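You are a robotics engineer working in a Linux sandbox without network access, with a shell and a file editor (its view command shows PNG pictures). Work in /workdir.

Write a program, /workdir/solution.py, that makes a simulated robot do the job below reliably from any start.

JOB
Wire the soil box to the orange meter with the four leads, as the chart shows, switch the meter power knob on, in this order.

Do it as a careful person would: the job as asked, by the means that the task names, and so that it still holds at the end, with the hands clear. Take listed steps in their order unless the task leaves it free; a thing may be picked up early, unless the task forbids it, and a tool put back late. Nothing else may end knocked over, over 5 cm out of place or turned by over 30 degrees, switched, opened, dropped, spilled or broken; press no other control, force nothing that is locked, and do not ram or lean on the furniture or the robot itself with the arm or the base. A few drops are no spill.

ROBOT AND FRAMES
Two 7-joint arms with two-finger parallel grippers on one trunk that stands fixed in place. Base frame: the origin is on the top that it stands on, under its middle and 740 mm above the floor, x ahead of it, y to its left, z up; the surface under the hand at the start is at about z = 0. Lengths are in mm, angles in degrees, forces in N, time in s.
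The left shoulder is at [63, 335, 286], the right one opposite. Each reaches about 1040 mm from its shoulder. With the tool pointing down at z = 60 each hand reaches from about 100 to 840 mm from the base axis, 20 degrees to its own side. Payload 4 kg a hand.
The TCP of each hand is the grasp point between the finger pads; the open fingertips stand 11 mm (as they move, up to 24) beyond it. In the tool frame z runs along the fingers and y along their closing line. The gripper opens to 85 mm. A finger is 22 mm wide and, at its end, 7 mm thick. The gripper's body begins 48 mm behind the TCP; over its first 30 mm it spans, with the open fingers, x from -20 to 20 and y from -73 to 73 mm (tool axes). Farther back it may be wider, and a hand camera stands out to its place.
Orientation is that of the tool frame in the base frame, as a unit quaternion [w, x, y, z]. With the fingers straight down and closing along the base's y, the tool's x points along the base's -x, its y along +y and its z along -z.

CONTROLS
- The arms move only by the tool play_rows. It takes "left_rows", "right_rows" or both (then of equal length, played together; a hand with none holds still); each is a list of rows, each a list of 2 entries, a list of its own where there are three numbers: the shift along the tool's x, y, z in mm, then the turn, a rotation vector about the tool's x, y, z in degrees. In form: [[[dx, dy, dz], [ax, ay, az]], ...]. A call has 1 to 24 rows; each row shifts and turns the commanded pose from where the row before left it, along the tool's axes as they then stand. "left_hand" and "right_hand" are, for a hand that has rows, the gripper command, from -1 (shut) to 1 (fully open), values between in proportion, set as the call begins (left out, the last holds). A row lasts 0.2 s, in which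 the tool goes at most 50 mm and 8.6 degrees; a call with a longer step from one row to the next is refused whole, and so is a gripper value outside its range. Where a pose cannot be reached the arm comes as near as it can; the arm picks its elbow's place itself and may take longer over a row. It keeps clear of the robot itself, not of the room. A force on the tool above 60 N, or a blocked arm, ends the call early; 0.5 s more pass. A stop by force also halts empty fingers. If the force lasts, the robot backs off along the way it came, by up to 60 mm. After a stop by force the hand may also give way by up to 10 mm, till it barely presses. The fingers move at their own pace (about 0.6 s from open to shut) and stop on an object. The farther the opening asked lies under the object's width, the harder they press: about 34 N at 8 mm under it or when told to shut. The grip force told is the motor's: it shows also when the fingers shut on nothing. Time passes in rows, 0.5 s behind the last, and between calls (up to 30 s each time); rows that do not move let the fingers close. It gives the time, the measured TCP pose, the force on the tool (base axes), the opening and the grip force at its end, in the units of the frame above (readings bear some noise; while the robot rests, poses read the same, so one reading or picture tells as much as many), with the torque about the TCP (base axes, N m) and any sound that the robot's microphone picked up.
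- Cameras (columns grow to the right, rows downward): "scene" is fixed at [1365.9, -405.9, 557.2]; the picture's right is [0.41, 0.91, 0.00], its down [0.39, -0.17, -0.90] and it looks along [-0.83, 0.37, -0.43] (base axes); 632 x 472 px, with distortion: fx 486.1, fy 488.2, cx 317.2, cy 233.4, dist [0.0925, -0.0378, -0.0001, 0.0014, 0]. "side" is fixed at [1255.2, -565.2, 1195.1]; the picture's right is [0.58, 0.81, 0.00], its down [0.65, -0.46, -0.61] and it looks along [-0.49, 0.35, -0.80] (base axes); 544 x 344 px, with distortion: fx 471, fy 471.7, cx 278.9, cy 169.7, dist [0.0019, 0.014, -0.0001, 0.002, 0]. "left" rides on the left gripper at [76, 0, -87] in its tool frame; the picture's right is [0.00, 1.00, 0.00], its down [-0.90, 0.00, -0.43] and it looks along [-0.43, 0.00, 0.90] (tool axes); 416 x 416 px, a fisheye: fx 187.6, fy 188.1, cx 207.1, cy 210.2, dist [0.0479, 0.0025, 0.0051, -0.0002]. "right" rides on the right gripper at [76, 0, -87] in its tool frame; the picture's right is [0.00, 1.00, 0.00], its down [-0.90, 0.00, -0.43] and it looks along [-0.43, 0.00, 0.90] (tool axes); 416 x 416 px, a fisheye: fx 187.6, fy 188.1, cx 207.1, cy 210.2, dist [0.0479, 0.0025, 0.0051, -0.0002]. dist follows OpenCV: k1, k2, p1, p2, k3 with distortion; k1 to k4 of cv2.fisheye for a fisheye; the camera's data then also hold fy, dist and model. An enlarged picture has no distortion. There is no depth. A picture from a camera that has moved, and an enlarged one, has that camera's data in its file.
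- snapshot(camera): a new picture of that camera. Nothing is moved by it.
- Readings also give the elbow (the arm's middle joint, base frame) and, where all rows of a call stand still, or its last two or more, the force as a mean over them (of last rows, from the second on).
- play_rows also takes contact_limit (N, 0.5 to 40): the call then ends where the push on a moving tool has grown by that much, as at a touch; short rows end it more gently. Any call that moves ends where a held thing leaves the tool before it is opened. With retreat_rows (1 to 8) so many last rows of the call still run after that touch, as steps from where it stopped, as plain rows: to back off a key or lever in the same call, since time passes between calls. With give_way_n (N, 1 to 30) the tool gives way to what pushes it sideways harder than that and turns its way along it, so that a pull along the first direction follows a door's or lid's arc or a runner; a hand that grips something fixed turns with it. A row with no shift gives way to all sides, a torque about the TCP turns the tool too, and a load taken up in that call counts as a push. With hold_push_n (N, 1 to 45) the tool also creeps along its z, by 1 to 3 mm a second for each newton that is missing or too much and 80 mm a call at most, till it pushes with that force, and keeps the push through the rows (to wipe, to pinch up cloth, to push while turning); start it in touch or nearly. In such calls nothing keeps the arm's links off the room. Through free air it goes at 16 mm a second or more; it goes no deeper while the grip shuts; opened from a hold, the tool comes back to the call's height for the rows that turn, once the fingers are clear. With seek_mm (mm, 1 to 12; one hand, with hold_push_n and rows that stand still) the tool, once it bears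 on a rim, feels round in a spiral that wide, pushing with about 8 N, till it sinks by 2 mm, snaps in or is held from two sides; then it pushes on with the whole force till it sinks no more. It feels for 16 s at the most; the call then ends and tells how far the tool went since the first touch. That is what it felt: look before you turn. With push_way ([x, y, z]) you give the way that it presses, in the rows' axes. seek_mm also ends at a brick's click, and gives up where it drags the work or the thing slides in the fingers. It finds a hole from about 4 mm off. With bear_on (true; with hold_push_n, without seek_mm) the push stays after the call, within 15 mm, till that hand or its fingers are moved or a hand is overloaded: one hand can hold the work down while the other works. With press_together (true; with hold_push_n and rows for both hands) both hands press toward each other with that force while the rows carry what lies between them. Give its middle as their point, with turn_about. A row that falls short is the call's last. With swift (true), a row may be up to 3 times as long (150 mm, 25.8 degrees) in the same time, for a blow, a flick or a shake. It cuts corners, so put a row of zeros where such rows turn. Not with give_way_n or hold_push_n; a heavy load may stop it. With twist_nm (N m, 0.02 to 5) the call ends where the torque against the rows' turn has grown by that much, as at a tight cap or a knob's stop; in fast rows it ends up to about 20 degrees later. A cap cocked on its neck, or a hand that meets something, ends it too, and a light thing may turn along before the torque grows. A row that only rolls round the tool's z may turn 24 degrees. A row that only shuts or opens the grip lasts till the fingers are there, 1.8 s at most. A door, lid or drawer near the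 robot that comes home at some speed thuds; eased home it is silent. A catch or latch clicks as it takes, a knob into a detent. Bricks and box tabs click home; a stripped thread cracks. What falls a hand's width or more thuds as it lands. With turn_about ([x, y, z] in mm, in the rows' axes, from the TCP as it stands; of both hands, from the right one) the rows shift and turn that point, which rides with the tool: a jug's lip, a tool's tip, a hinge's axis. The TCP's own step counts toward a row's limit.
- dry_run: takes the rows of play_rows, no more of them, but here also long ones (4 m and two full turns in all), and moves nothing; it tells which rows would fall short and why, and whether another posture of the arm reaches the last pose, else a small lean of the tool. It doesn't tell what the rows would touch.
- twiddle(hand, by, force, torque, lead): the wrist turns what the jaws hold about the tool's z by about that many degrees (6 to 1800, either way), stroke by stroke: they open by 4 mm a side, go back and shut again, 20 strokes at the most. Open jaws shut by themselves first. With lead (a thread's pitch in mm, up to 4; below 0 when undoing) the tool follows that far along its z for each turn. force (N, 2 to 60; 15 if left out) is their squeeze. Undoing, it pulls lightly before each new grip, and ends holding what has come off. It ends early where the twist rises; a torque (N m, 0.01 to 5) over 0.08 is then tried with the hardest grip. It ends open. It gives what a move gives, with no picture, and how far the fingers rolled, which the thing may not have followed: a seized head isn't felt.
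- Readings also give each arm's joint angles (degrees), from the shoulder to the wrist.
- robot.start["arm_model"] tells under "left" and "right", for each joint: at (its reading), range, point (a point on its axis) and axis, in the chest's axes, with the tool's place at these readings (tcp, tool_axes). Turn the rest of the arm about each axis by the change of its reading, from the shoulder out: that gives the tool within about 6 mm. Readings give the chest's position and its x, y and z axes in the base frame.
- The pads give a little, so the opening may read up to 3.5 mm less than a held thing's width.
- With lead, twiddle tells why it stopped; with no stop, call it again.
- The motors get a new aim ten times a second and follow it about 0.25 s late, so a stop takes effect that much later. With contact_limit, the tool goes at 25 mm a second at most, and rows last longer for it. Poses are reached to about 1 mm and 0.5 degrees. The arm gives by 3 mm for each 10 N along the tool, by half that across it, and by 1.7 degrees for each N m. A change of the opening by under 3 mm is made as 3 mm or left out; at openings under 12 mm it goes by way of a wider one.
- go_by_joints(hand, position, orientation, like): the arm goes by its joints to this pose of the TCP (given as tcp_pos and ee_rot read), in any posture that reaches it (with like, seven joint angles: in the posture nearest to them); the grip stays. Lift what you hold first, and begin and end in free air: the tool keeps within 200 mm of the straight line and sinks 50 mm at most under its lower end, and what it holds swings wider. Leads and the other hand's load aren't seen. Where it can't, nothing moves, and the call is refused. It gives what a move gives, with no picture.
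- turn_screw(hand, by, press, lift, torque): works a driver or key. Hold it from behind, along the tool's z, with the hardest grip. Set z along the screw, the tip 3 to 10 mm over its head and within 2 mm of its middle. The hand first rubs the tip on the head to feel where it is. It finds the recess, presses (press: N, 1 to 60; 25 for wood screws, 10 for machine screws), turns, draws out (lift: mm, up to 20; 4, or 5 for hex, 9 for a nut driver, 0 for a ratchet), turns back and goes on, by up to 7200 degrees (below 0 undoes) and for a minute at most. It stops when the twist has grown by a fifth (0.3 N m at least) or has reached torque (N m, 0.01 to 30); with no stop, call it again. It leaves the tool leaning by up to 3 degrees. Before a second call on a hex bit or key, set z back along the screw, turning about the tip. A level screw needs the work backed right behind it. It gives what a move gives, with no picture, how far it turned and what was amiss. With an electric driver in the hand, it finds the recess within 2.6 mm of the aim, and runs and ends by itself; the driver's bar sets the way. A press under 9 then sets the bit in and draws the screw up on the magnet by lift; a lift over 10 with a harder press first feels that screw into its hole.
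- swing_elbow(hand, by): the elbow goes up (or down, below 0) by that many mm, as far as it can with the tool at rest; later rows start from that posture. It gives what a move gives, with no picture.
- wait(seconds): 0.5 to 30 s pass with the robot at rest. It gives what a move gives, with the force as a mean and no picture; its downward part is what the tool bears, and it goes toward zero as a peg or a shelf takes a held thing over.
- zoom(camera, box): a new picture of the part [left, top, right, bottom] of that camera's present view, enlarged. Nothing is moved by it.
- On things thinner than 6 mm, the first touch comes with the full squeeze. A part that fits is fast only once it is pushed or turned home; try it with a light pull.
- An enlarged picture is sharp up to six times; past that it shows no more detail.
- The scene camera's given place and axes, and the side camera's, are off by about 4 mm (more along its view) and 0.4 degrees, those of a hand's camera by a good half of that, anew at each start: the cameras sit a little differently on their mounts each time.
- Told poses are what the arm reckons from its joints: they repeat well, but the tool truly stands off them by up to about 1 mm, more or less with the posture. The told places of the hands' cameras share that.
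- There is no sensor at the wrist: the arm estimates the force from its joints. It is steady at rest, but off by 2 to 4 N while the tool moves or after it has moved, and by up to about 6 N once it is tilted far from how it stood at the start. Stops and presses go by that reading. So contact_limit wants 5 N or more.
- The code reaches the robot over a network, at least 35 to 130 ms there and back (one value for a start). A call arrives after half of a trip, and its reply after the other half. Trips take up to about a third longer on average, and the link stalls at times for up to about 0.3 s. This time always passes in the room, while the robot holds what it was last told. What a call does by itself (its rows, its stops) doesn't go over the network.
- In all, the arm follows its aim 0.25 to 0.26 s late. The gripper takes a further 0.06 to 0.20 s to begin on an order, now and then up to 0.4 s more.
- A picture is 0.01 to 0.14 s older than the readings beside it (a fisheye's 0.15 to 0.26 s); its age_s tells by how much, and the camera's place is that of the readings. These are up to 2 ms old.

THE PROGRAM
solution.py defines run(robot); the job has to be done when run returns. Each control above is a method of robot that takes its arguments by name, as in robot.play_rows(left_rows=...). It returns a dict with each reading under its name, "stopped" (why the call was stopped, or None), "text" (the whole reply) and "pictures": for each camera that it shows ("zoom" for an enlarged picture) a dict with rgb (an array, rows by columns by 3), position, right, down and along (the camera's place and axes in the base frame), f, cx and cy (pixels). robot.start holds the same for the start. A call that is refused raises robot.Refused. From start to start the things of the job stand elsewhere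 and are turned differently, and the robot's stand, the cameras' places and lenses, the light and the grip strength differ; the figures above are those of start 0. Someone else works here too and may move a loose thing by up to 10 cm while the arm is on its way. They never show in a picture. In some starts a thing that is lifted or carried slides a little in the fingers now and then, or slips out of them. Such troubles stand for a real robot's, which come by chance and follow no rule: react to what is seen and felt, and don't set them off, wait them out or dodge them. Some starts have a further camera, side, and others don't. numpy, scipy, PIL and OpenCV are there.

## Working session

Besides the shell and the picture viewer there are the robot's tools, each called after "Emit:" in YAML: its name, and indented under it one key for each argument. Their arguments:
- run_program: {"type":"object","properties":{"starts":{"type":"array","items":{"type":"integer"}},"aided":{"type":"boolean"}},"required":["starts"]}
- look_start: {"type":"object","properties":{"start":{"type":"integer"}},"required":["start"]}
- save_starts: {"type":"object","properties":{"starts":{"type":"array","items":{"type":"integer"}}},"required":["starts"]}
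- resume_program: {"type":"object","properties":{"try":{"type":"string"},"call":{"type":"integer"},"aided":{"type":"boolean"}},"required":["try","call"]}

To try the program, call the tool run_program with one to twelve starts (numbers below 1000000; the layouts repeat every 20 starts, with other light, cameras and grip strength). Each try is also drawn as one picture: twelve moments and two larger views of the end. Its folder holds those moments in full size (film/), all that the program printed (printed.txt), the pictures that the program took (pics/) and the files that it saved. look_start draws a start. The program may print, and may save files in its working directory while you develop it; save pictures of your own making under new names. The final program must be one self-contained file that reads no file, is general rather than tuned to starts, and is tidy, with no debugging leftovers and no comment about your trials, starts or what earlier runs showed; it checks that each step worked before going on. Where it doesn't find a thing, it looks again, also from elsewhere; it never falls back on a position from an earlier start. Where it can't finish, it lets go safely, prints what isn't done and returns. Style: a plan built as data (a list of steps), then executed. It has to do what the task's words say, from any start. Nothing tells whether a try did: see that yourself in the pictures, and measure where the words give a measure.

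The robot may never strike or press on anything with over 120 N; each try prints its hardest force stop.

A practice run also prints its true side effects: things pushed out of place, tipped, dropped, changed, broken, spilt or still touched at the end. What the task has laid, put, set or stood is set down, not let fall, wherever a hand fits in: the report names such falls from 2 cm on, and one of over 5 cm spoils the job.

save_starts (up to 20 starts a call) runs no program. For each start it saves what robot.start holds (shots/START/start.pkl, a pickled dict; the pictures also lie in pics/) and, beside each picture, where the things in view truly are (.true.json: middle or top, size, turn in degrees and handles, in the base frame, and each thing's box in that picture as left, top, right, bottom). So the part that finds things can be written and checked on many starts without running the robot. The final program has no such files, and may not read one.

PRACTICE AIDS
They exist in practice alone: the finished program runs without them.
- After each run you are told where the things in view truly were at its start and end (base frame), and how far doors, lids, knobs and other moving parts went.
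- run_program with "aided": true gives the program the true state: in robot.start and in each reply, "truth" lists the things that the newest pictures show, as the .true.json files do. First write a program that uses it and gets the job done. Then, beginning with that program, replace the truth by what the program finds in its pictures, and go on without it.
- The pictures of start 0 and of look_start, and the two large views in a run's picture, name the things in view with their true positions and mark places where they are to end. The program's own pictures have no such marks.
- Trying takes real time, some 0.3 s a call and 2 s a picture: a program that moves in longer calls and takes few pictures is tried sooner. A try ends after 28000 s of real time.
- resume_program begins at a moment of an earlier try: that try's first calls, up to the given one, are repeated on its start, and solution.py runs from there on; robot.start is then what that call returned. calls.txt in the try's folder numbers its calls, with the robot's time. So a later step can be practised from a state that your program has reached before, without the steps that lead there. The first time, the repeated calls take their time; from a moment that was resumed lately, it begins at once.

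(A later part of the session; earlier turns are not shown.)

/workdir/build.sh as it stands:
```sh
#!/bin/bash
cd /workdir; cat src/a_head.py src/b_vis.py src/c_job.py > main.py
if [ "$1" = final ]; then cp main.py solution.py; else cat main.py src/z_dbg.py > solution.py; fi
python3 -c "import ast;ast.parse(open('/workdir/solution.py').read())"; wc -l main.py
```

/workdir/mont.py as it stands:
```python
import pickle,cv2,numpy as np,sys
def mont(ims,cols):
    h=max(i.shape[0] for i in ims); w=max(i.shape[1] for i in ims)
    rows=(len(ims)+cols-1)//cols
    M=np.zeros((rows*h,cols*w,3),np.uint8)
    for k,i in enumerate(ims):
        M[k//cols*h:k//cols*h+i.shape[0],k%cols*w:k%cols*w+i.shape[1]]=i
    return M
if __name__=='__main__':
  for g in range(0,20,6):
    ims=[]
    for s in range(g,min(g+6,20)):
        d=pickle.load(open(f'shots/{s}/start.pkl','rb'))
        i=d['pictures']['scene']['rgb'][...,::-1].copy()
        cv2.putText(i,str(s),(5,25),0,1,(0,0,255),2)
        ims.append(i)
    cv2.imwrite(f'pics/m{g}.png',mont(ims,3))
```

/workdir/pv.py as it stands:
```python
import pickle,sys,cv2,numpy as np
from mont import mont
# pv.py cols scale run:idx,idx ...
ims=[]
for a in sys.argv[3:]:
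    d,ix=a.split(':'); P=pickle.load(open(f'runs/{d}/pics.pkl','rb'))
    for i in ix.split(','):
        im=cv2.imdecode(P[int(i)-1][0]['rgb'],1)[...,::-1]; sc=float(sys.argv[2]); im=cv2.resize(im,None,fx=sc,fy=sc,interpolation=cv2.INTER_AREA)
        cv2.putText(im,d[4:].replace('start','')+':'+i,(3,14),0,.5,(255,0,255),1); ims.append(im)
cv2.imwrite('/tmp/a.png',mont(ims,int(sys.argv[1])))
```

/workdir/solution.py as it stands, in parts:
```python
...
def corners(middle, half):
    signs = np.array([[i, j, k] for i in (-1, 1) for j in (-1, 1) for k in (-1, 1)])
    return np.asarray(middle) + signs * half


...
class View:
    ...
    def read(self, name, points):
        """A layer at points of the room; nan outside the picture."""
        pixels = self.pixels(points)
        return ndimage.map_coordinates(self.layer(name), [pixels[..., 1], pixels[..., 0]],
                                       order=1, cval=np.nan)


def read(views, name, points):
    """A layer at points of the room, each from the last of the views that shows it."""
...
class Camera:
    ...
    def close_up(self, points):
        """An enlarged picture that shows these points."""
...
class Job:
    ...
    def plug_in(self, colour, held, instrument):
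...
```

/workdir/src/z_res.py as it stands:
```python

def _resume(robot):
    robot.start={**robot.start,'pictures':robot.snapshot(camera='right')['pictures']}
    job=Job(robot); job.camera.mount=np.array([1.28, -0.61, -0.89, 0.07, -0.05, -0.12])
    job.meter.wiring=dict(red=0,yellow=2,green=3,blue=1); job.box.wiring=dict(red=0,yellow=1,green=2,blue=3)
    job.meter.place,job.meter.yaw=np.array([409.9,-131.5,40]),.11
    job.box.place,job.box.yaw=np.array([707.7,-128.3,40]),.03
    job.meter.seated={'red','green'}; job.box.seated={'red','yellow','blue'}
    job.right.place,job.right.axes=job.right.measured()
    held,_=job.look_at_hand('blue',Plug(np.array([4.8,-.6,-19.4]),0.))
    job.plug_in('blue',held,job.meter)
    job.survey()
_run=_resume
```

Emit:
resume_program:
  try: "011_start32"
  call: 235
  aided: true

```text
start 32: the program ran to its end; ended at 343 s after 31 calls; force stops 0; side effects: none; picture: runs/012_start32/film.png
truly, at the start (base frame, mm): red lead middle [300.0, -203.0, 6.0]; red plug middle [461.0, -231.0, 10.0], turned -93.0 degrees; red plug middle [464.0, -192.0, 10.0], turned -93.0 degrees; yellow lead middle [815.0, -207.0, 6.0]; yellow plug middle [651.0, -219.0, 10.0], turned 87.0 degrees; yellow plug middle [653.0, -179.0, 10.0], turned 87.0 degrees; green lead middle [295.0, -282.0, 6.0]; green plug middle [457.0, -311.0, 10.0], turned -93.0 degrees; green plug middle [459.0, -271.0, 10.0], turned -93.0 degrees; blue lead middle [810.0, -287.0, 6.0]; blue plug middle [647.0, -299.0, 10.0], turned 87.0 degrees; blue plug middle [649.0, -259.0, 10.0], turned 87.0 degrees; meter power knob middle [470.0, -78.0, 97.0], turned to 0.0 degrees (shut 0.0, open 120.0); wiring chart middle [561.0, 204.0,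 133.0], turned 2.0 degrees; resistivity meter middle [410.0, -65.0, 44.0], turned 0.0 degrees; left lead tray middle [327.0, -244.0, 4.0], turned -3.0 degrees
truly, at the end (base frame, mm): red lead middle [471.0, -284.0, 17.0]; red plug middle [603.0, -140.0, 40.0], turned -1.0 degrees; red plug middle [332.0, -140.0, 40.0], turned -1.0 degrees; yellow lead middle [787.0, -234.0, 11.0]; yellow plug middle [638.0, -216.0, 10.0], turned 71.0 degrees; yellow plug middle [674.0, -139.0, 40.0], turned 0.0 degrees; green lead middle [349.0, -254.0, 11.0]; green plug middle [468.0, -313.0, 10.0], turned -79.0 degrees; green plug middle [482.0, -142.0, 40.0], turned -1.0 degrees; blue lead middle [596.0, -245.0, 20.0]; blue plug middle [382.0, -141.0, 40.0], turned -1.0 degrees; blue plug middle [813.0, -140.0, 40.0], turned -1.0 degrees; meter power knob middle [468.0, -78.0, 97.0], turned to 0.0 degrees (shut 0.0, open 120.0); resistivity meter middle [408.0, -64.0, 44.0], turned -1.0 degrees; wiring chart middle [561.0, 204.0, 133.0], turned 2.0 degrees; soil box middle [709.0, -85.0, 35.0], turned 0.0 degrees
truly, parts that move: meter power knob turns from 0 (shut) to 120 (open) degrees: 0 at the start, 0 to 0 on the way, 0 at the end
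end 342.4 real 113
```

```bash
cd /workdir; cut -c1-220 runs/012_start32/log.txt
```

```text
[0s c2 p2] look_at_hand P[  4.8  -0.5 -19.4] y0.1 p-0.0 0.85 11.8
[308s c5 p3] look_at_hand P[  5.2   0.8 -19.4] y0.3 p-0.0 0.86 11.8
[308s c5 p3] line_up [-0.8  2.2  0. ] 1.02 TRUE [385.0, -170.0, 39.0] y90.0 t90
[314s c8 p3]    ! stopped in row 7 (left hand): the force on the tool changed by as much []
[314s c8 p3] back_up [ -0.  140.6  -0.1]
[315s c10 p4] look_at_hand P[  5.3   0.9 -19.4] y0.4 p0.0 0.83 11.8
[315s c10 p4] line_up [-0.1 -0.3 -0. ] 0.93 TRUE [385.0, -160.0, 39.0] y90.0 t90
[318s c12 p4]    ! stopped in row 4 (right hand): the force on the tool changed by as muc []
[329s c13 p4]    ! stopped in row 3 (right hand): it sank and bears again, or is held fro ['the right tool went since the first touch: [-2.1, 6.2, 0.1]']
[334s c20 p4]    !  ['heard: snap']
[336s c22 p4] push True 0.1/-2 7.9/-1 7.9/4 8.0/9 7.9/12 8.7/16 9.1/19 12.0/19 14.0/19 end 14.05 
[342s c30 p7] measure_instrument meter [ 406.8 -130.4] -0.80 True 3 ['m0.88', 'r0.72', 'm0.87', 'm0.87']
[342s c31 p8] measure_instrument soil box [ 707.4 -127.4] 0.09 True 3 ['m0.81', 'm0.78', 'r0.59', 'm0.85']
[342s c31 p8] survey {}
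```

```bash
cd /workdir; python3 - <<'E'
s=open('src/z_res.py').read()
s=s.replace("    job.plug_in(","""    globals()['HARDEST_PUSH']=10
    sh=job.shove
    def shove(*a):
        globals()['HARDEST_PUSH']=48
        sh(*a); job.camera.close_up(corners(a[0]+[0,-30,0],[30,45,0]))
    job.shove=shove
    pu=job.push
    def push(*a):
        job.camera.close_up(corners(a[1]+[0,-30,0],[30,45,0])); return pu(*a)
    job.push=push
    job.plug_in(""")
open('src/z_res.py','w').write(s)
E
./build.sh; cat src/z_res.py >> solution.py
```

```text
1026 main.py
```

Emit:
resume_program:
  try: "011_start32"
  call: 235
  aided: true

```text
start 32: the program ran to its end; ended at 346 s after 46 calls; force stops 0; side effects: none; picture: runs/013_start32/film.png
truly, at the start (base frame, mm): red lead middle [300.0, -203.0, 6.0]; red plug middle [461.0, -231.0, 10.0], turned -93.0 degrees; red plug middle [464.0, -192.0, 10.0], turned -93.0 degrees; yellow lead middle [815.0, -207.0, 6.0]; yellow plug middle [651.0, -219.0, 10.0], turned 87.0 degrees; yellow plug middle [653.0, -179.0, 10.0], turned 87.0 degrees; green lead middle [295.0, -282.0, 6.0]; green plug middle [457.0, -311.0, 10.0], turned -93.0 degrees; green plug middle [459.0, -271.0, 10.0], turned -93.0 degrees; blue lead middle [810.0, -287.0, 6.0]; blue plug middle [647.0, -299.0, 10.0], turned 87.0 degrees; blue plug middle [649.0, -259.0, 10.0], turned 87.0 degrees; meter power knob middle [470.0, -78.0, 97.0], turned to 0.0 degrees (shut 0.0, open 120.0); wiring chart middle [561.0, 204.0, 133.0], turned 2.0 degrees; resistivity meter middle [410.0, -65.0, 44.0], turned 0.0 degrees; left lead tray middle [327.0, -244.0, 4.0], turned -3.0 degrees
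truly, at the end (base frame, mm): red lead middle [471.0, -285.0, 17.0]; red plug middle [603.0, -140.0, 40.0], turned -1.0 degrees; red plug middle [335.0, -142.0, 40.0], turned 0.0 degrees; yellow lead middle [787.0, -233.0, 11.0]; yellow plug middle [638.0, -216.0, 10.0], turned 71.0 degrees; yellow plug middle [674.0, -139.0, 40.0], turned 0.0 degrees; green lead middle [351.0, -254.0, 11.0]; green plug middle [468.0, -314.0, 10.0], turned -79.0 degrees; green plug middle [484.0, -142.0, 40.0], turned -1.0 degrees; blue lead middle [598.0, -247.0, 20.0]; blue plug middle [385.0, -142.0, 40.0], turned 0.0 degrees; blue plug middle [813.0, -140.0, 40.0], turned -1.0 degrees; meter power knob middle [470.0, -78.0, 97.0], turned to 0.0 degrees (shut 0.0, open 120.0); resistivity meter middle [410.0, -65.0, 44.0], turned 0.0 degrees; wiring chart middle [561.0, 204.0, 133.0], turned 2.0 degrees; soil box middle [709.0, -85.0, 35.0], turned 0.0 degrees
truly, parts that move: meter power knob turns from 0 (shut) to 120 (open) degrees: 0 at the start, 0 to 0 on the way, 0 at the end
end 345.7 real 116
```

```bash
cd /workdir; tail -n +8 runs/013_start32/log.txt | cut -c1-220;  python3 pv.py 4 0.62 013_start32:5,6,7,8
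```

```text
[318s c12 p4]    ! stopped in row 3 (right hand): the force on the tool changed by as muc []
[321s c13 p4]    ! stopped in row 3 (right hand): it sank and bears again, or is held fro ['the right tool went since the first touch: [-0.3, 7.5, 1.9]']
[325s c19 p5] push False -1.2/1 5.7/1 5.8/7 5.7/9 5.9/13 end 5.95 
[325s c20 p6] look_at_hand P[  5.5   0.7 -19.4] y0.9 p0.0 0.80 11.8
[329s c23 p6] grip 7.50 7.00 0.1 [ 384.5 -183.1   55.5]
[330s c24 p6]    ! stopped in row 3 (right hand): the force on the tool changed by as muc []
[337s c34 p7]    !  ['heard: snap']
[338s c36 p7] push True 6.3/1 6.8/1 6.6/5 7.2/9 7.2/12 7.7/16 8.7/19 9.0/22 9.5/27 9.6/31 13.2/30 end 12.79 
[338s c36 p7] shove ok
[346s c45 p11] measure_instrument meter [ 408.8 -130.4] -0.09 True 3 ['m0.88', 'r0.72', 'm0.87', 'm0.88']
[346s c46 p12] measure_instrument soil box [ 707.8 -126.7] 0.16 True 3 ['m0.81', 'm0.78', 'r0.58', 'm0.85']
[346s c46 p12] survey {}
```

View /tmp/a.png

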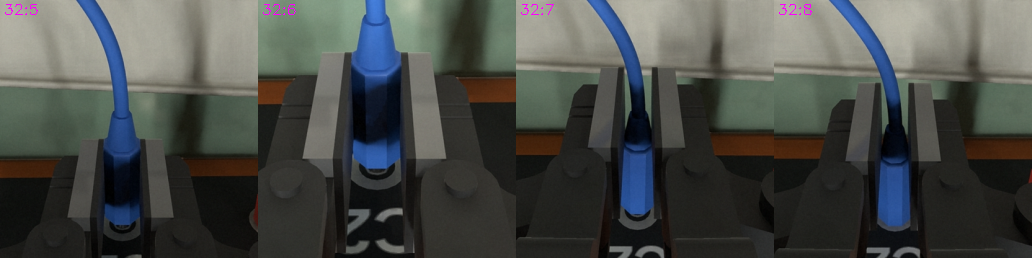

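```bash
cd /workdir; ./build.sh
```

```text
1026 main.py
```

Emit:
run_program:
  starts: [33,34,35,36,37,38,39,45,46,47]

```text
start 33: the program ran to its end; ended at 516 s after 369 calls; force stops 0; side effects: none; picture: runs/014_start33/film.png
truly, at the start (base frame, mm): red lead middle [317.0, -199.0, 6.0]; red plug middle [478.0, -227.0, 10.0], turned -93.0 degrees; red plug middle [480.0, -187.0, 10.0], turned -93.0 degrees; yellow lead middle [820.0, -203.0, 6.0]; yellow plug middle [658.0, -228.0, 10.0], turned 92.0 degrees; yellow plug middle [657.0, -188.0, 10.0], turned 92.0 degrees; green lead middle [312.0, -279.0, 6.0]; green plug middle [474.0, -307.0, 10.0], turned -93.0 degrees; green plug middle [476.0, -267.0, 10.0], turned -93.0 degrees; blue lead middle [822.0, -282.0, 6.0]; blue plug middle [660.0, -308.0, 10.0], turned 92.0 degrees; blue plug middle [659.0, -267.0, 10.0], turned 92.0 degrees; meter power knob middle [470.0, -78.0, 97.0], turned to 0.0 degrees (shut 0.0, open 120.0); resistivity meter middle [410.0, -65.0, 44.0], turned 0.0 degrees; left lead tray middle [344.0, -241.0, 4.0], turned -3.0 degrees; wiring chart middle [583.0, 206.0, 133.0], turned -1.0 degrees
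truly, at the end (base frame, mm): red lead middle [477.0, -282.0, 16.0]; red plug middle [604.0, -139.0, 40.0], turned 0.0 degrees; red plug middle [333.0, -140.0, 40.0], turned 0.0 degrees; yellow lead middle [553.0, -283.0, 16.0]; yellow plug middle [433.0, -142.0, 40.0], turned 0.0 degrees; yellow plug middle [674.0, -139.0, 40.0], turned 0.0 degrees; green lead middle [618.0, -287.0, 17.0]; green plug middle [744.0, -140.0, 40.0], turned -1.0 degrees; green plug middle [483.0, -142.0, 40.0], turned 0.0 degrees; blue lead middle [596.0, -247.0, 21.0]; blue plug middle [383.0, -141.0, 40.0], turned 0.0 degrees; blue plug middle [814.0, -140.0, 40.0], turned -1.0 degrees; meter power knob middle [469.0, -77.0, 97.0], turned to 120.0 degrees (shut 0.0, open 120.0); soil box middle [709.0, -85.0, 35.0], turned 0.0 degrees; resistivity meter middle [409.0, -64.0, 44.0], turned -1.0 degrees; left lead tray middle [344.0, -241.0, 4.0], turned -3.0 degrees
truly, parts that move: meter power knob turns from 0 (shut) to 120 (open) degrees: 0 at the start, 0 to 120 on the way, 120 at the end
end 515.5 real 968

start 34: the program ran to its end; ended at 483 s after 388 calls; force stops 0; side effects: none; picture: runs/014_start34/film.png
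truly, at the start (base frame, mm): red lead middle [295.0, -199.0, 6.0]; red plug middle [457.0, -225.0, 10.0], turned -92.0 degrees; red plug middle [459.0, -185.0, 10.0], turned -92.0 degrees; yellow lead middle [819.0, -200.0, 6.0]; yellow plug middle [656.0, -221.0, 10.0], turned 90.0 degrees; yellow plug middle [656.0, -181.0, 10.0], turned 90.0 degrees; green lead middle [292.0, -279.0, 6.0]; green plug middle [454.0, -305.0, 10.0], turned -92.0 degrees; green plug middle [456.0, -265.0, 10.0], turned -92.0 degrees; blue lead middle [819.0, -280.0, 6.0]; blue plug middle [657.0, -301.0, 10.0], turned 90.0 degrees; blue plug middle [656.0, -261.0, 10.0], turned 90.0 degrees; meter power knob middle [470.0, -78.0, 97.0], turned to 0.0 degrees (shut 0.0, open 120.0); left lead tray middle [323.0, -240.0, 4.0], turned -2.0 degrees; resistivity meter middle [410.0, -65.0, 44.0], turned 0.0 degrees; wiring chart middle [563.0, 209.0, 133.0], turned 0.0 degrees
truly, at the end (base frame, mm): red lead middle [521.0, -322.0, 17.0]; red plug middle [602.0, -138.0, 40.0], turned -1.0 degrees; red plug middle [374.0, -222.0, 51.0], turned 12.0 degrees; yellow lead middle [787.0, -229.0, 11.0]; yellow plug middle [638.0, -218.0, 10.0], turned 73.0 degrees; yellow plug middle [672.0, -138.0, 40.0], turned 0.0 degrees; green lead middle [389.0, -256.0, 13.0]; green plug middle [485.0, -337.0, 10.0], turned -93.0 degrees; green plug middle [521.0, -193.0, 49.0], turned 12.0 degrees; blue lead middle [851.0, -283.0, 11.0]; blue plug middle [675.0, -300.0, 10.0], turned 90.0 degrees; blue plug middle [812.0, -139.0, 40.0], turned -1.0 degrees; meter power knob middle [494.0, -129.0, 102.0], turned to 0.0 degrees (shut 0.0, open 120.0); wiring chart middle [563.0, 209.0, 133.0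], turned 0.0 degrees; left lead tray middle [321.0, -249.0, 4.0], turned -4.0 degrees; resistivity meter middle [432.0, -132.0, 49.0], turned 11.0 degrees
truly, parts that move: meter power knob turns from 0 (shut) to 120 (open) degrees: 0 at the start, 0 to 0 on the way, 0 at the end
[313] Trying again: the plug doesn't snap into the meter
[335] Trying again: the green plug sits badly in the hand
[372] Trying again: the green plug sits badly in the hand
[407] Trying again: the fingers don't get round the green plug
[436] Trying again: the fingers don't get round the green plug
[478] Trying again: the fingers don't get round the green plug
[482] Stopped: the green lead isn't in the meter
[482] Not done: plug the green lead into the meter; plug the blue lead into the meter; plug the green lead into the 
end 483.4 real 943

start 35: the program ran to its end; ended at 470 s after 363 calls; force stops 0; side effects: none; picture: runs/014_start35/film.png
truly, at the start (base frame, mm): red lead middle [310.0, -223.0, 6.0]; red plug middle [473.0, -237.0, 10.0], turned -88.0 degrees; red plug middle [472.0, -197.0, 10.0], turned -88.0 degrees; yellow lead middle [814.0, -214.0, 6.0]; yellow plug middle [651.0, -235.0, 10.0], turned 90.0 degrees; yellow plug middle [651.0, -195.0, 10.0], turned 90.0 degrees; green lead middle [313.0, -303.0, 6.0]; green plug middle [476.0, -317.0, 10.0], turned -88.0 degrees; green plug middle [475.0, -277.0, 10.0], turned -88.0 degrees; blue lead middle [814.0, -294.0, 6.0]; blue plug middle [652.0, -315.0, 10.0], turned 90.0 degrees; blue plug middle [651.0, -275.0, 10.0], turned 90.0 degrees; meter power knob middle [470.0, -78.0, 97.0], turned to 0.0 degrees (shut 0.0, open 120.0); resistivity meter middle [410.0, -65.0, 44.0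], turned 0.0 degrees; wiring chart middle [560.0, 200.0, 133.0], turned 0.0 degrees; left lead tray middle [341.0, -262.0, 4.0], turned 2.0 degrees
truly, at the end (base frame, mm): red lead middle [475.0, -285.0, 17.0]; red plug middle [605.0, -140.0, 40.0], turned 0.0 degrees; red plug middle [331.0, -140.0, 40.0], turned -1.0 degrees; yellow lead middle [549.0, -284.0, 17.0]; yellow plug middle [430.0, -142.0, 40.0], turned -1.0 degrees; yellow plug middle [675.0, -140.0, 40.0], turned 0.0 degrees; green lead middle [613.0, -288.0, 17.0]; green plug middle [745.0, -140.0, 40.0], turned 0.0 degrees; green plug middle [480.0, -143.0, 40.0], turned -1.0 degrees; blue lead middle [596.0, -245.0, 21.0]; blue plug middle [381.0, -140.0, 40.0], turned -1.0 degrees; blue plug middle [815.0, -140.0, 40.0], turned -1.0 degrees; meter power knob middle [467.0, -78.0, 97.0], turned to 120.0 degrees (shut 0.0, open 120.0); soil box middle [710.0, -86.0, 35.0], turned 0.0 degrees; resistivity meter middle [407.0, -64.0, 44.0], turned -1.0 degrees; left lead tray middle [341.0, -262.0, 4.0], turned 2.0 degrees
truly, parts that move: meter power knob turns from 0 (shut) to 120 (open) degrees: 0 at the start, 0 to 120 on the way, 120 at the end
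end 470.2 real 900

start 36: the program ran to its end; ended at 469 s after 367 calls; force stops 0; side effects: none; picture: runs/014_start36/film.png
truly, at the start (base frame, mm): red lead middle [295.0, -193.0, 6.0]; red plug middle [458.0, -211.0, 10.0], turned -89.0 degrees; red plug middle [457.0, -171.0, 10.0], turned -90.0 degrees; yellow lead middle [813.0, -208.0, 6.0]; yellow plug middle [650.0, -226.0, 10.0], turned 89.0 degrees; yellow plug middle [651.0, -186.0, 10.0], turned 89.0 degrees; green lead middle [295.0, -273.0, 6.0]; green plug middle [458.0, -291.0, 10.0], turned -89.0 degrees; green plug middle [458.0, -251.0, 10.0], turned -90.0 degrees; blue lead middle [812.0, -288.0, 6.0]; blue plug middle [649.0, -306.0, 10.0], turned 89.0 degrees; blue plug middle [650.0, -266.0, 10.0], turned 89.0 degrees; meter power knob middle [470.0, -78.0, 97.0], turned to 0.0 degrees (shut 0.0, open 120.0); resistivity meter middle [410.0, -65.0, 44.0], turned 0.0 degrees; left lead tray middle [325.0, -233.0, 4.0], turned 0.0 degrees; wiring chart middle [571.0, 207.0, 133.0], turned -4.0 degrees
truly, at the end (base frame, mm): red lead middle [475.0, -283.0, 15.0]; red plug middle [605.0, -140.0, 40.0], turned 0.0 degrees; red plug middle [335.0, -142.0, 40.0], turned 0.0 degrees; yellow lead middle [569.0, -250.0, 22.0]; yellow plug middle [435.0, -142.0, 40.0], turned 0.0 degrees; yellow plug middle [675.0, -140.0, 40.0], turned 0.0 degrees; green lead middle [618.0, -287.0, 16.0]; green plug middle [745.0, -140.0, 40.0], turned 0.0 degrees; green plug middle [485.0, -143.0, 40.0], turned 0.0 degrees; blue lead middle [599.0, -247.0, 20.0]; blue plug middle [385.0, -142.0, 40.0], turned 0.0 degrees; blue plug middle [815.0, -140.0, 40.0], turned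 -1.0 degrees; meter power knob middle [470.0, -78.0, 97.0], turned to 120.0 degrees (shut 0.0, open 120.0); soil box middle [710.0, -85.0, 35.0], turned 0.0 degrees; resistivity meter middle [410.0, -65.0, 44.0], turned 0.0 degrees; right lead tray middle [783.0, -247.0, 4.0], turned -1.0 degrees
truly, parts that move: meter power knob turns from 0 (shut) to 120 (open) degrees: 0 at the start, 0 to 120 on the way, 120 at the end
end 468.6 real 915

start 37: the program ran to its end; ended at 659 s after 505 calls; force stops 0; side effects: none; picture: runs/014_start37/film.png
truly, at the start (base frame, mm): red lead middle [294.0, -217.0, 6.0]; red plug middle [456.0, -239.0, 10.0], turned -91.0 degrees; red plug middle [457.0, -199.0, 10.0], turned -91.0 degrees; yellow lead middle [816.0, -205.0, 6.0]; yellow plug middle [652.0, -217.0, 10.0], turned 87.0 degrees; yellow plug middle [654.0, -177.0, 10.0], turned 87.0 degrees; green lead middle [293.0, -296.0, 6.0]; green plug middle [455.0, -319.0, 10.0], turned -91.0 degrees; green plug middle [456.0, -279.0, 10.0], turned -91.0 degrees; blue lead middle [812.0, -284.0, 6.0]; blue plug middle [648.0, -297.0, 10.0], turned 87.0 degrees; blue plug middle [650.0, -257.0, 10.0], turned 87.0 degrees; meter power knob middle [470.0, -78.0, 97.0], turned to 0.0 degrees (shut 0.0, open 120.0); resistivity meter middle [410.0, -65.0, 44.0], turned 0.0 degrees; wiring chart middle [564.0, 197.0, 133.0], turned 0.0 degrees; left lead tray middle [323.0, -257.0, 4.0], turned -1.0 degrees
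truly, at the end (base frame, mm): red lead middle [472.0, -279.0, 17.0]; red plug middle [605.0, -135.0, 40.0], turned 0.0 degrees; red plug middle [330.0, -134.0, 40.0], turned -1.0 degrees; yellow lead middle [787.0, -229.0, 10.0]; yellow plug middle [639.0, -206.0, 10.0], turned 69.0 degrees; yellow plug middle [676.0, -135.0, 40.0], turned 0.0 degrees; green lead middle [602.0, -288.0, 13.0]; green plug middle [750.0, -147.0, 13.0], turned -20.0 degrees; green plug middle [479.0, -138.0, 40.0], turned -2.0 degrees; blue lead middle [596.0, -238.0, 20.0]; blue plug middle [379.0, -136.0, 40.0], turned -1.0 degrees; blue plug middle [815.0, -135.0, 40.0], turned -1.0 degrees; meter power knob middle [466.0, -73.0, 97.0], turned to 0.0 degrees (shut 0.0, open 120.0); soil box middle [711.0, -80.0, 35.0], turned 0.0 degrees; right lead tray middle [784.0, -240.0, 4.0], turned -4.0 degrees; wiring chart middle [564.0, 197.0, 133.0], turned 0.0 degrees
truly, parts that move: meter power knob turns from 0 (shut) to 120 (open) degrees: 0 at the start, 0 to 0 on the way, 0 at the end
[118] Trying again: the plug doesn't snap into the meter
[434] Trying again: stopped in row 1 (right hand): the arm was blocked (hand on something outside); the commanded po
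[590] Trying again: stopped in row 3 (right hand): the held thing left the tool; the commanded pose is now the measu
[606] Trying again: no loose green plug is found
[618] Trying again: no loose green plug is found
[631] Trying again: no loose green plug is found
[644] Trying again: no loose green plug is found
[656] Trying again: no loose green plug is found
[658] Stopped: the green lead isn't in the soil box
[658] Not done: plug the green lead into the soil box; plug the yellow lead into the meter; check the wiring; switch
end 659.2 real 1292

start 38: the program ran to its end; ended at 481 s after 385 calls; force stops 0; side effects: none; picture: runs/014_start38/film.png
truly, at the start (base frame, mm): red lead middle [297.0, -197.0, 6.0]; red plug middle [459.0, -216.0, 10.0], turned -90.0 degrees; red plug middle [459.0, -176.0, 10.0], turned -90.0 degrees; yellow lead middle [817.0, -195.0, 6.0]; yellow plug middle [655.0, -219.0, 10.0], turned 91.0 degrees; yellow plug middle [654.0, -179.0, 10.0], turned 91.0 degrees; green lead middle [297.0, -276.0, 6.0]; green plug middle [460.0, -296.0, 10.0], turned -90.0 degrees; green plug middle [460.0, -256.0, 10.0], turned -90.0 degrees; blue lead middle [819.0, -275.0, 6.0]; blue plug middle [656.0, -299.0, 10.0], turned 91.0 degrees; blue plug middle [656.0, -259.0, 10.0], turned 91.0 degrees; meter power knob middle [470.0, -78.0, 97.0], turned to 0.0 degrees (shut 0.0, open 120.0); wiring chart middle [555.0, 200.0, 133.0], turned -2.0 degrees; resistivity meter middle [410.0, -65.0, 44.0], turned 0.0 degrees; left lead tray middle [327.0, -237.0, 4.0], turned 0.0 degrees
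truly, at the end (base frame, mm): red lead middle [509.0, -321.0, 17.0]; red plug middle [605.0, -139.0, 40.0], turned -1.0 degrees; red plug middle [365.0, -216.0, 52.0], turned 6.0 degrees; yellow lead middle [788.0, -227.0, 11.0]; yellow plug middle [637.0, -216.0, 10.0], turned 75.0 degrees; yellow plug middle [675.0, -139.0, 40.0], turned 0.0 degrees; green lead middle [380.0, -263.0, 14.0]; green plug middle [487.0, -320.0, 10.0], turned -80.0 degrees; green plug middle [514.0, -201.0, 51.0], turned 6.0 degrees; blue lead middle [851.0, -280.0, 11.0]; blue plug middle [676.0, -297.0, 10.0], turned 90.0 degrees; blue plug middle [815.0, -140.0, 40.0], turned -1.0 degrees; meter power knob middle [493.0, -135.0, 103.0], turned to 0.0 degrees (shut 0.0, open 120.0); wiring chart middle [555.0, 200.0, 133.0], turned -2.0 degrees; resistivity meter middle [432.0, -132.0, 49.0], turned 6.0 degrees; left lead tray middle [321.0, -246.0, 4.0], turned -2.0 degrees
truly, parts that move: meter power knob turns from 0 (shut) to 120 (open) degrees: 0 at the start, 0 to 0 on the way, 0 at the end
[346] Trying again: the plug doesn't snap into the meter
[370] Trying again: the green plug sits badly in the hand
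[414] Trying again: the green plug sits badly in the hand
[436] Trying again: the meter isn't found
[455] Trying again: the meter isn't found
[474] Trying again: the meter isn't found
[480] Stopped: the green lead isn't in the meter
[480] Not done: plug the green lead into the meter; plug the blue lead into the meter; plug the green lead into the 
end 481.2 real 917

start 39: the program ran to its end; ended at 483 s after 360 calls; force stops 0; side effects: none; picture: runs/014_start39/film.png
truly, at the start (base frame, mm): red lead middle [314.0, -219.0, 6.0]; red plug middle [477.0, -236.0, 10.0], turned -89.0 degrees; red plug middle [476.0, -196.0, 10.0], turned -89.0 degrees; yellow lead middle [826.0, -191.0, 6.0]; yellow plug middle [663.0, -212.0, 10.0], turned 90.0 degrees; yellow plug middle [663.0, -172.0, 10.0], turned 90.0 degrees; green lead middle [315.0, -298.0, 6.0]; green plug middle [478.0, -316.0, 10.0], turned -89.0 degrees; green plug middle [477.0, -276.0, 10.0], turned -89.0 degrees; blue lead middle [826.0, -271.0, 6.0]; blue plug middle [664.0, -292.0, 10.0], turned 90.0 degrees; blue plug middle [664.0, -252.0, 10.0], turned 90.0 degrees; meter power knob middle [470.0, -78.0, 97.0], turned to 0.0 degrees (shut 0.0, open 120.0); resistivity meter middle [410.0, -65.0, 44.0], turned 0.0 degrees; left lead tray middle [344.0, -258.0, 4.0], turned 1.0 degrees; wiring chart middle [501.0, 209.0, 133.0], turned 3.0 degrees
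truly, at the end (base frame, mm): red lead middle [481.0, -285.0, 16.0]; red plug middle [605.0, -140.0, 40.0], turned 0.0 degrees; red plug middle [335.0, -142.0, 40.0], turned 0.0 degrees; yellow lead middle [572.0, -244.0, 22.0]; yellow plug middle [435.0, -143.0, 40.0], turned 0.0 degrees; yellow plug middle [675.0, -139.0, 40.0], turned 0.0 degrees; green lead middle [615.0, -288.0, 16.0]; green plug middle [745.0, -140.0, 40.0], turned -1.0 degrees; green plug middle [485.0, -142.0, 40.0], turned 0.0 degrees; blue lead middle [598.0, -247.0, 21.0]; blue plug middle [385.0, -143.0, 40.0], turned 1.0 degrees; blue plug middle [815.0, -140.0, 40.0], turned -1.0 degrees; meter power knob middle [470.0, -78.0, 97.0], turned to 120.0 degrees (shut 0.0, open 120.0); soil box middle [710.0, -85.0, 35.0], turned 0.0 degrees; resistivity meter middle [410.0, -65.0, 44.0], turned 0.0 degrees; left lead tray middle [344.0, -258.0, 4.0], turned 1.0 degrees
truly, parts that move: meter power knob turns from 0 (shut) to 120 (open) degrees: 0 at the start, 0 to 120 on the way, 120 at the end
end 483.2 real 936

start 45: the program ran to its end; ended at 489 s after 361 calls; force stops 0; side effects: none; picture: runs/014_start45/film.png
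truly, at the start (base frame, mm): red lead middle [308.0, -221.0, 6.0]; red plug middle [472.0, -226.0, 10.0], turned -85.0 degrees; red plug middle [469.0, -187.0, 10.0], turned -85.0 degrees; yellow lead middle [817.0, -224.0, 6.0]; yellow plug middle [653.0, -231.0, 10.0], turned 85.0 degrees; yellow plug middle [656.0, -191.0, 10.0], turned 85.0 degrees; green lead middle [315.0, -300.0, 6.0]; green plug middle [479.0, -306.0, 10.0], turned -85.0 degrees; green plug middle [475.0, -266.0, 10.0], turned -85.0 degrees; blue lead middle [810.0, -304.0, 6.0]; blue plug middle [646.0, -310.0, 10.0], turned 85.0 degrees; blue plug middle [649.0, -270.0, 10.0], turned 85.0 degrees; meter power knob middle [470.0, -78.0, 97.0], turned to 0.0 degrees (shut 0.0, open 120.0); resistivity meter middle [410.0, -65.0, 44.0], turned 0.0 degrees; left lead tray middle [341.0, -258.0, 4.0], turned 5.0 degrees; wiring chart middle [552.0, 198.0, 133.0], turned 1.0 degrees
truly, at the end (base frame, mm): red lead middle [473.0, -282.0, 16.0]; red plug middle [603.0, -136.0, 40.0], turned 0.0 degrees; red plug middle [329.0, -139.0, 40.0], turned -1.0 degrees; yellow lead middle [565.0, -246.0, 19.0]; yellow plug middle [429.0, -142.0, 40.0], turned -1.0 degrees; yellow plug middle [673.0, -135.0, 40.0], turned 0.0 degrees; green lead middle [616.0, -285.0, 17.0]; green plug middle [743.0, -136.0, 40.0], turned 0.0 degrees; green plug middle [478.0, -144.0, 40.0], turned -1.0 degrees; blue lead middle [594.0, -244.0, 22.0]; blue plug middle [379.0, -141.0, 40.0], turned -1.0 degrees; blue plug middle [813.0, -135.0, 40.0], turned 0.0 degrees; meter power knob middle [465.0, -78.0, 97.0], turned to 120.0 degrees (shut 0.0, open 120.0); soil box middle [708.0, -81.0, 35.0], turned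 0.0 degrees; left lead tray middle [342.0, -258.0, 4.0], turned 5.0 degrees; resistivity meter middle [406.0, -64.0, 44.0], turned -2.0 degrees
truly, parts that move: meter power knob turns from 0 (shut) to 120 (open) degrees: 0 at the start, 0 to 120 on the way, 120 at the end
end 489.3 real 958

start 46: the program ran to its end; ended at 511 s after 373 calls; force stops 0; side effects: none; picture: runs/014_start46/film.png
truly, at the start (base frame, mm): red lead middle [311.0, -206.0, 6.0]; red plug middle [473.0, -232.0, 10.0], turned -92.0 degrees; red plug middle [474.0, -192.0, 10.0], turned -92.0 degrees; yellow lead middle [805.0, -205.0, 6.0]; yellow plug middle [642.0, -225.0, 10.0], turned 90.0 degrees; yellow plug middle [642.0, -185.0, 10.0], turned 90.0 degrees; green lead middle [308.0, -286.0, 6.0]; green plug middle [470.0, -312.0, 10.0], turned -92.0 degrees; green plug middle [471.0, -272.0, 10.0], turned -92.0 degrees; blue lead middle [805.0, -285.0, 6.0]; blue plug middle [642.0, -305.0, 10.0], turned 90.0 degrees; blue plug middle [642.0, -265.0, 10.0], turned 90.0 degrees; meter power knob middle [470.0, -78.0, 97.0], turned to 0.0 degrees (shut 0.0, open 120.0); resistivity meter middle [410.0, -65.0, 44.0], turned 0.0 degrees; wiring chart middle [599.0, 206.0, 133.0], turned 4.0 degrees; left lead tray middle [339.0, -248.0, 4.0], turned -2.0 degrees
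truly, at the end (base frame, mm): red lead middle [477.0, -284.0, 17.0]; red plug middle [603.0, -138.0, 40.0], turned -1.0 degrees; red plug middle [333.0, -141.0, 40.0], turned 0.0 degrees; yellow lead middle [568.0, -246.0, 19.0]; yellow plug middle [433.0, -141.0, 40.0], turned 0.0 degrees; yellow plug middle [673.0, -139.0, 40.0], turned -1.0 degrees; green lead middle [614.0, -287.0, 16.0]; green plug middle [743.0, -140.0, 40.0], turned -1.0 degrees; green plug middle [483.0, -140.0, 40.0], turned 0.0 degrees; blue lead middle [597.0, -247.0, 21.0]; blue plug middle [383.0, -141.0, 40.0], turned 0.0 degrees; blue plug middle [813.0, -141.0, 40.0], turned -1.0 degrees; meter power knob middle [468.0, -76.0, 97.0], turned to 120.0 degrees (shut 0.0, open 120.0); soil box middle [709.0, -84.0, 35.0], turned 0.0 degrees; right lead tray middle [776.0, -245.0, 4.0], turned 0.0 degrees; resistivity meter middle [409.0, -63.0, 44.0], turned 0.0 degrees
truly, parts that move: meter power knob turns from 0 (shut) to 120 (open) degrees: 0 at the start, 0 to 120 on the way, 120 at the end
end 511.4 real 1004

start 47: the program ran to its end; ended at 387 s after 304 calls; force stops 0; side effects: none; picture: runs/014_start47/film.png
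truly, at the start (base frame, mm): red lead middle [310.0, -206.0, 6.0]; red plug middle [471.0, -236.0, 10.0], turned -94.0 degrees; red plug middle [474.0, -196.0, 10.0], turned -94.0 degrees; yellow lead middle [808.0, -226.0, 6.0]; yellow plug middle [645.0, -238.0, 10.0], turned 87.0 degrees; yellow plug middle [647.0, -198.0, 10.0], turned 87.0 degrees; green lead middle [305.0, -286.0, 6.0]; green plug middle [466.0, -316.0, 10.0], turned -94.0 degrees; green plug middle [468.0, -276.0, 10.0], turned -94.0 degrees; blue lead middle [804.0, -305.0, 6.0]; blue plug middle [641.0, -318.0, 10.0], turned 87.0 degrees; blue plug middle [643.0, -278.0, 10.0], turned 87.0 degrees; meter power knob middle [466.0, -74.0, 97.0], turned to 0.0 degrees (shut 0.0, open 120.0); wiring chart middle [532.0, 201.0, 133.0], turned 0.0 degrees; resistivity meter middle [406.0, -60.0, 44.0], turned -1.0 degrees; left lead tray middle [337.0, -248.0, 4.0], turned -4.0 degrees
truly, at the end (base frame, mm): red lead middle [451.0, -292.0, 21.0]; red plug middle [584.0, -156.0, 50.0], turned -7.0 degrees; red plug middle [329.0, -135.0, 40.0], turned -1.0 degrees; yellow lead middle [761.0, -243.0, 15.0]; yellow plug middle [620.0, -205.0, 10.0], turned 59.0 degrees; yellow plug middle [654.0, -162.0, 50.0], turned -6.0 degrees; green lead middle [305.0, -294.0, 6.0]; green plug middle [466.0, -317.0, 10.0], turned -92.0 degrees; green plug middle [468.0, -277.0, 10.0], turned -94.0 degrees; blue lead middle [806.0, -300.0, 6.0]; blue plug middle [643.0, -290.0, 10.0], turned 80.0 degrees; blue plug middle [649.0, -251.0, 10.0], turned 78.0 degrees; meter power knob middle [465.0, -74.0, 97.0], turned to 0.0 degrees (shut 0.0, open 120.0); soil box middle [694.0, -112.0, 39.0], turned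 -6.0 degrees; resistivity meter middle [406.0, -59.0, 44.0], turned -1.0 degrees; wiring chart middle [532.0, 201.0, 133.0], turned 0.0 degrees
truly, parts that move: meter power knob turns from 0 (shut) to 120 (open) degrees: 0 at the start, 0 to 0 on the way, 0 at the end
[228] Trying again: stopped in row 1 (right hand): the arm was blocked (hand on something outside); the commanded po
[256] Trying again: the red plug sits badly in the hand
[333] Trying again: stopped in row 1 (right hand): the arm was blocked (hand on the other arm); the commanded pose i
[356] Trying again: no loose red plug is found
[368] Trying again: no loose red plug is found
[384] Trying again: no loose red plug is found
[386] Stopped: the red lead isn't in the soil box
[386] Not done: plug the red lead into the soil box; plug the blue lead into the soil box; plug the green lead into 
end 387.2 real 781
```

```bash
cd /workdir; L(){ echo == $1; awk -v a=$2 -v b=$3 '{t=substr($1,2)+0; if(t>=a&&t<=b)print}' runs/014_start$1/log.txt | grep -v "force on the tool changed" | sed 's/stopped in row//; s/measure_instrument/MI/; s/the right tool went since the first touch//; s/(right hand): it sank and bears again, or is held fro/sank/; s/  */ /g; s/\[ /[/g' | cut -c1-230; }; L 34 268 345; L 38 300 380; L 37 85 150
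```

```text
== 34
[273s c203 p53] grip 0 11.90 43.5 [450. -264.8 30.1]
[275s c205 p54] look_at_hand P[3.5 0.4 -19.4] y0.8 p-4.6 0.85 11.9
[280s c208 p55] look_at_hand P[2.6 -1. -19.4] y0.7 p-4.6 0.76 11.9
[280s c208 p55] line_up [-0.7 0.5 0. ] 0.84 
[287s c211 p55] back_up [1.3 142.3 0. ]
[288s c213 p56] look_at_hand P[2.7 -0.4 -19.4] y1.1 p-4.6 0.68 11.9
[288s c213 p56] line_up [-0.4 -0.1 0. ] 0.83 
[294s c217 p56] ! 3 sank [': [0.1, 5.9, 0.3]']
[302s c227 p56] ! ['heard: snap']
[303s c228 p56] push False 0.7/2 7.0/2 7.1/5 7.1/9 7.2/13 7.9/16 8.6/19 9.2/21 9.4/24 11.1/25 13.1/27 end 13.33 
[303s c229 p57] look_at_hand P[2.9 -0.8 -19.4] y1.2 p-4.6 0.70 11.9
[307s c232 p57] grip 7.50 6.80 0.3 [484.5 -186. 55.3]
[313s c239 p57] push False 13.5/6 9.1/2 10.7/4 12.3/6 14.2/7 14.6/11 end 14.56 
[313s c239 p57] >> Trying again: the plug doesn't snap into the meter
[319s c247 p60] MI meter [410.7 -131.1] -0.05 True 1 ['m0.86', 'r0.47', 'r0.50', 'r0.46']
[319s c248 p61] MI soil box [706. -127.2] -0.19 True 3 ['m0.80', 'm0.78', 'r0.32', 'm0.86']
[319s c248 p61] survey {'green': [P[485.3 -146. 40. ] y90.1 p0.0, P[469. -309.8 9.5] y11.8 p-0.0]}
[325s c252 p63] measure_plug green P[485.6 -144.3 40.3] y89.9 p0.0 
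[325s c252 p63] landing (0, 20.0, 0) 28
[332s c256 p63] grip 0 11.50 44.1 [484.8 -149.2 53.4]
[335s c259 p64] >> Trying again: the green plug sits badly in the hand
[336s c260 p64] grip 0 12.20 43.9 [482.8 -172. 98.9]
[345s c270 p67] MI meter [410.7 -131.1] -0.05 False 1 ['m0.86', 'r0.20', 'r0.27', 'r0.09']
[345s c271 p68] spot_instrument meter [415.5 -152.5 40. ] 5.95
[345s c272 p69] MI meter [415.5 -152.5] 5.95 False 1 ['m0.85', 'r0.37', 'r0.45', 'r0.40']
[345s c273 p70] MI soil box [707.2 -127.5] -0.22 True 3 ['m0.80', 'm0.76', 'r0.35', 'm0.81']
== 38
[300s c215 p55] look_at_hand P[3.9 -0.6 -19.4] y0.3 p-5.4 0.80 12.0
[300s c215 p55] line_up [-0.2 -0.2 0. ] 0.95 
[307s c218 p55] back_up [2.5 143.6 2.2]
[308s c220 p56] look_at_hand P[3.9 -0.5 -19.4] y0.6 p-5.4 0.72 12.0
[308s c220 p56] line_up [-0.1 0.3 0. ] 0.87 
[320s c224 p56] ! 3 sank [': [0.0, 5.8, 1.0]']
[330s c236 p56] push False 2.2/1 6.7/2 6.7/7 6.7/10 6.8/13 7.2/16 8.1/19 8.5/22 8.7/25 9.5/27 11.5/29 13.3/30 end 13.35 
[330s c237 p57] look_at_hand P[0.2 0. -19.4] y1.8 p-0.8 0.73 12.0
[334s c240 p57] grip 7.50 7.10 0.0 [483.4 -186.3 55.1]
[346s c254 p57] push False 9.7/5 8.5/5 10.0/7 11.3/9 11.3/13 11.3/17 11.3/20 11.3/23 11.4/27 11.6/30 11.6/33 12.0/37 14.2/38 end 14.21 
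[346s c254 p57] >> Trying again: the plug doesn't snap into the meter
[354s c262 p60] MI meter [408.9 -131.7] -0.46 True 1 ['m0.86', 'r0.46', 'r0.49', 'r0.46']
[354s c263 p61] MI soil box [707.2 -129.3] -0.58 True 3 ['m0.80', 'm0.77', 'r0.32', 'm0.87']
[354s c263 p61] survey {'green': [P[483.1 -148.1 40. ] y89.3 p0.0, P[477.9 -299.1 9.5] y15.5 p-0.0]}
[359s c267 p63] measure_plug green P[483.7 -146.3 39.8] y88.9 p0.0 
[359s c267 p63] landing (0, 20.0, 0) 22
[367s c271 p63] grip 0 11.50 30.9 [483.1 -150.4 53.1]
[370s c274 p64] >> Trying again: the green plug sits badly in the hand
[371s c275 p64] grip 0 12.40 30.7 [480.5 -173.5 98.2]
[374s c278 p64] ! ['heard: snap']
== 37
[92s c48 p20] ! [': [-7.3, 3.8, -0.5]']
[100s c59 p20] push False -0.3/-2 3.3/7 3.3/13 3.3/15 3.6/21 3.9/25 4.2/30 5.2/32 7.3/32 10.5/33 13.4/31 end 13.50 
[100s c60 p21] look_at_hand P[-3.7 1. -15. ] y-0.0 p-4.7 0.88 11.6
[106s c64 p21] grip 7.50 7.20 0.8 [332.5 -182.5 55.6]
[118s c79 p21] push False 5.4/8 4.9/-2 4.6/2 5.7/5 6.5/9 7.9/11 7.9/17 8.0/22 8.0/27 7.9/30 8.0/35 8.0/40 8.2/45 8.2/48 end 7.81 
[118s c79 p21] >> Trying again: the plug doesn't snap into the meter
[126s c87 p24] MI meter [402.3 -130.4] -1.39 True 0 ['r0.37', 'r0.44', 'r0.44', 'r0.44']
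[126s c88 p25] MI soil box [709.3 -128.2] 0.14 True 0 ['r0.30', 'r0.30', 'r0.29', 'r0.28']
[126s c88 p25] survey {'red': [P[327.5 -147.8 40. ] y91.6 p0.0, P[429.4 -240.4 9.5] y0.7 p0.0]}
[131s c92 p27] measure_plug red P[329.5 -150.2 41.8] y91.7 p0.0 
[131s c92 p27] landing (0, 20.0, 0) 0
[140s c97 p27] grip 0 12.00 36.8 [329.5 -154.5 55.9]
[143s c100 p28] look_at_hand P[5.5 1. -14.1] y-0.3 p0.0 0.85 11.6
[146s c103 p29] look_at_hand P[5.5 1. -14.1] y-0.2 p0.0 0.83 11.6
[146s c103 p29] line_up [0.4 3.1 0. ] 1.04 
```

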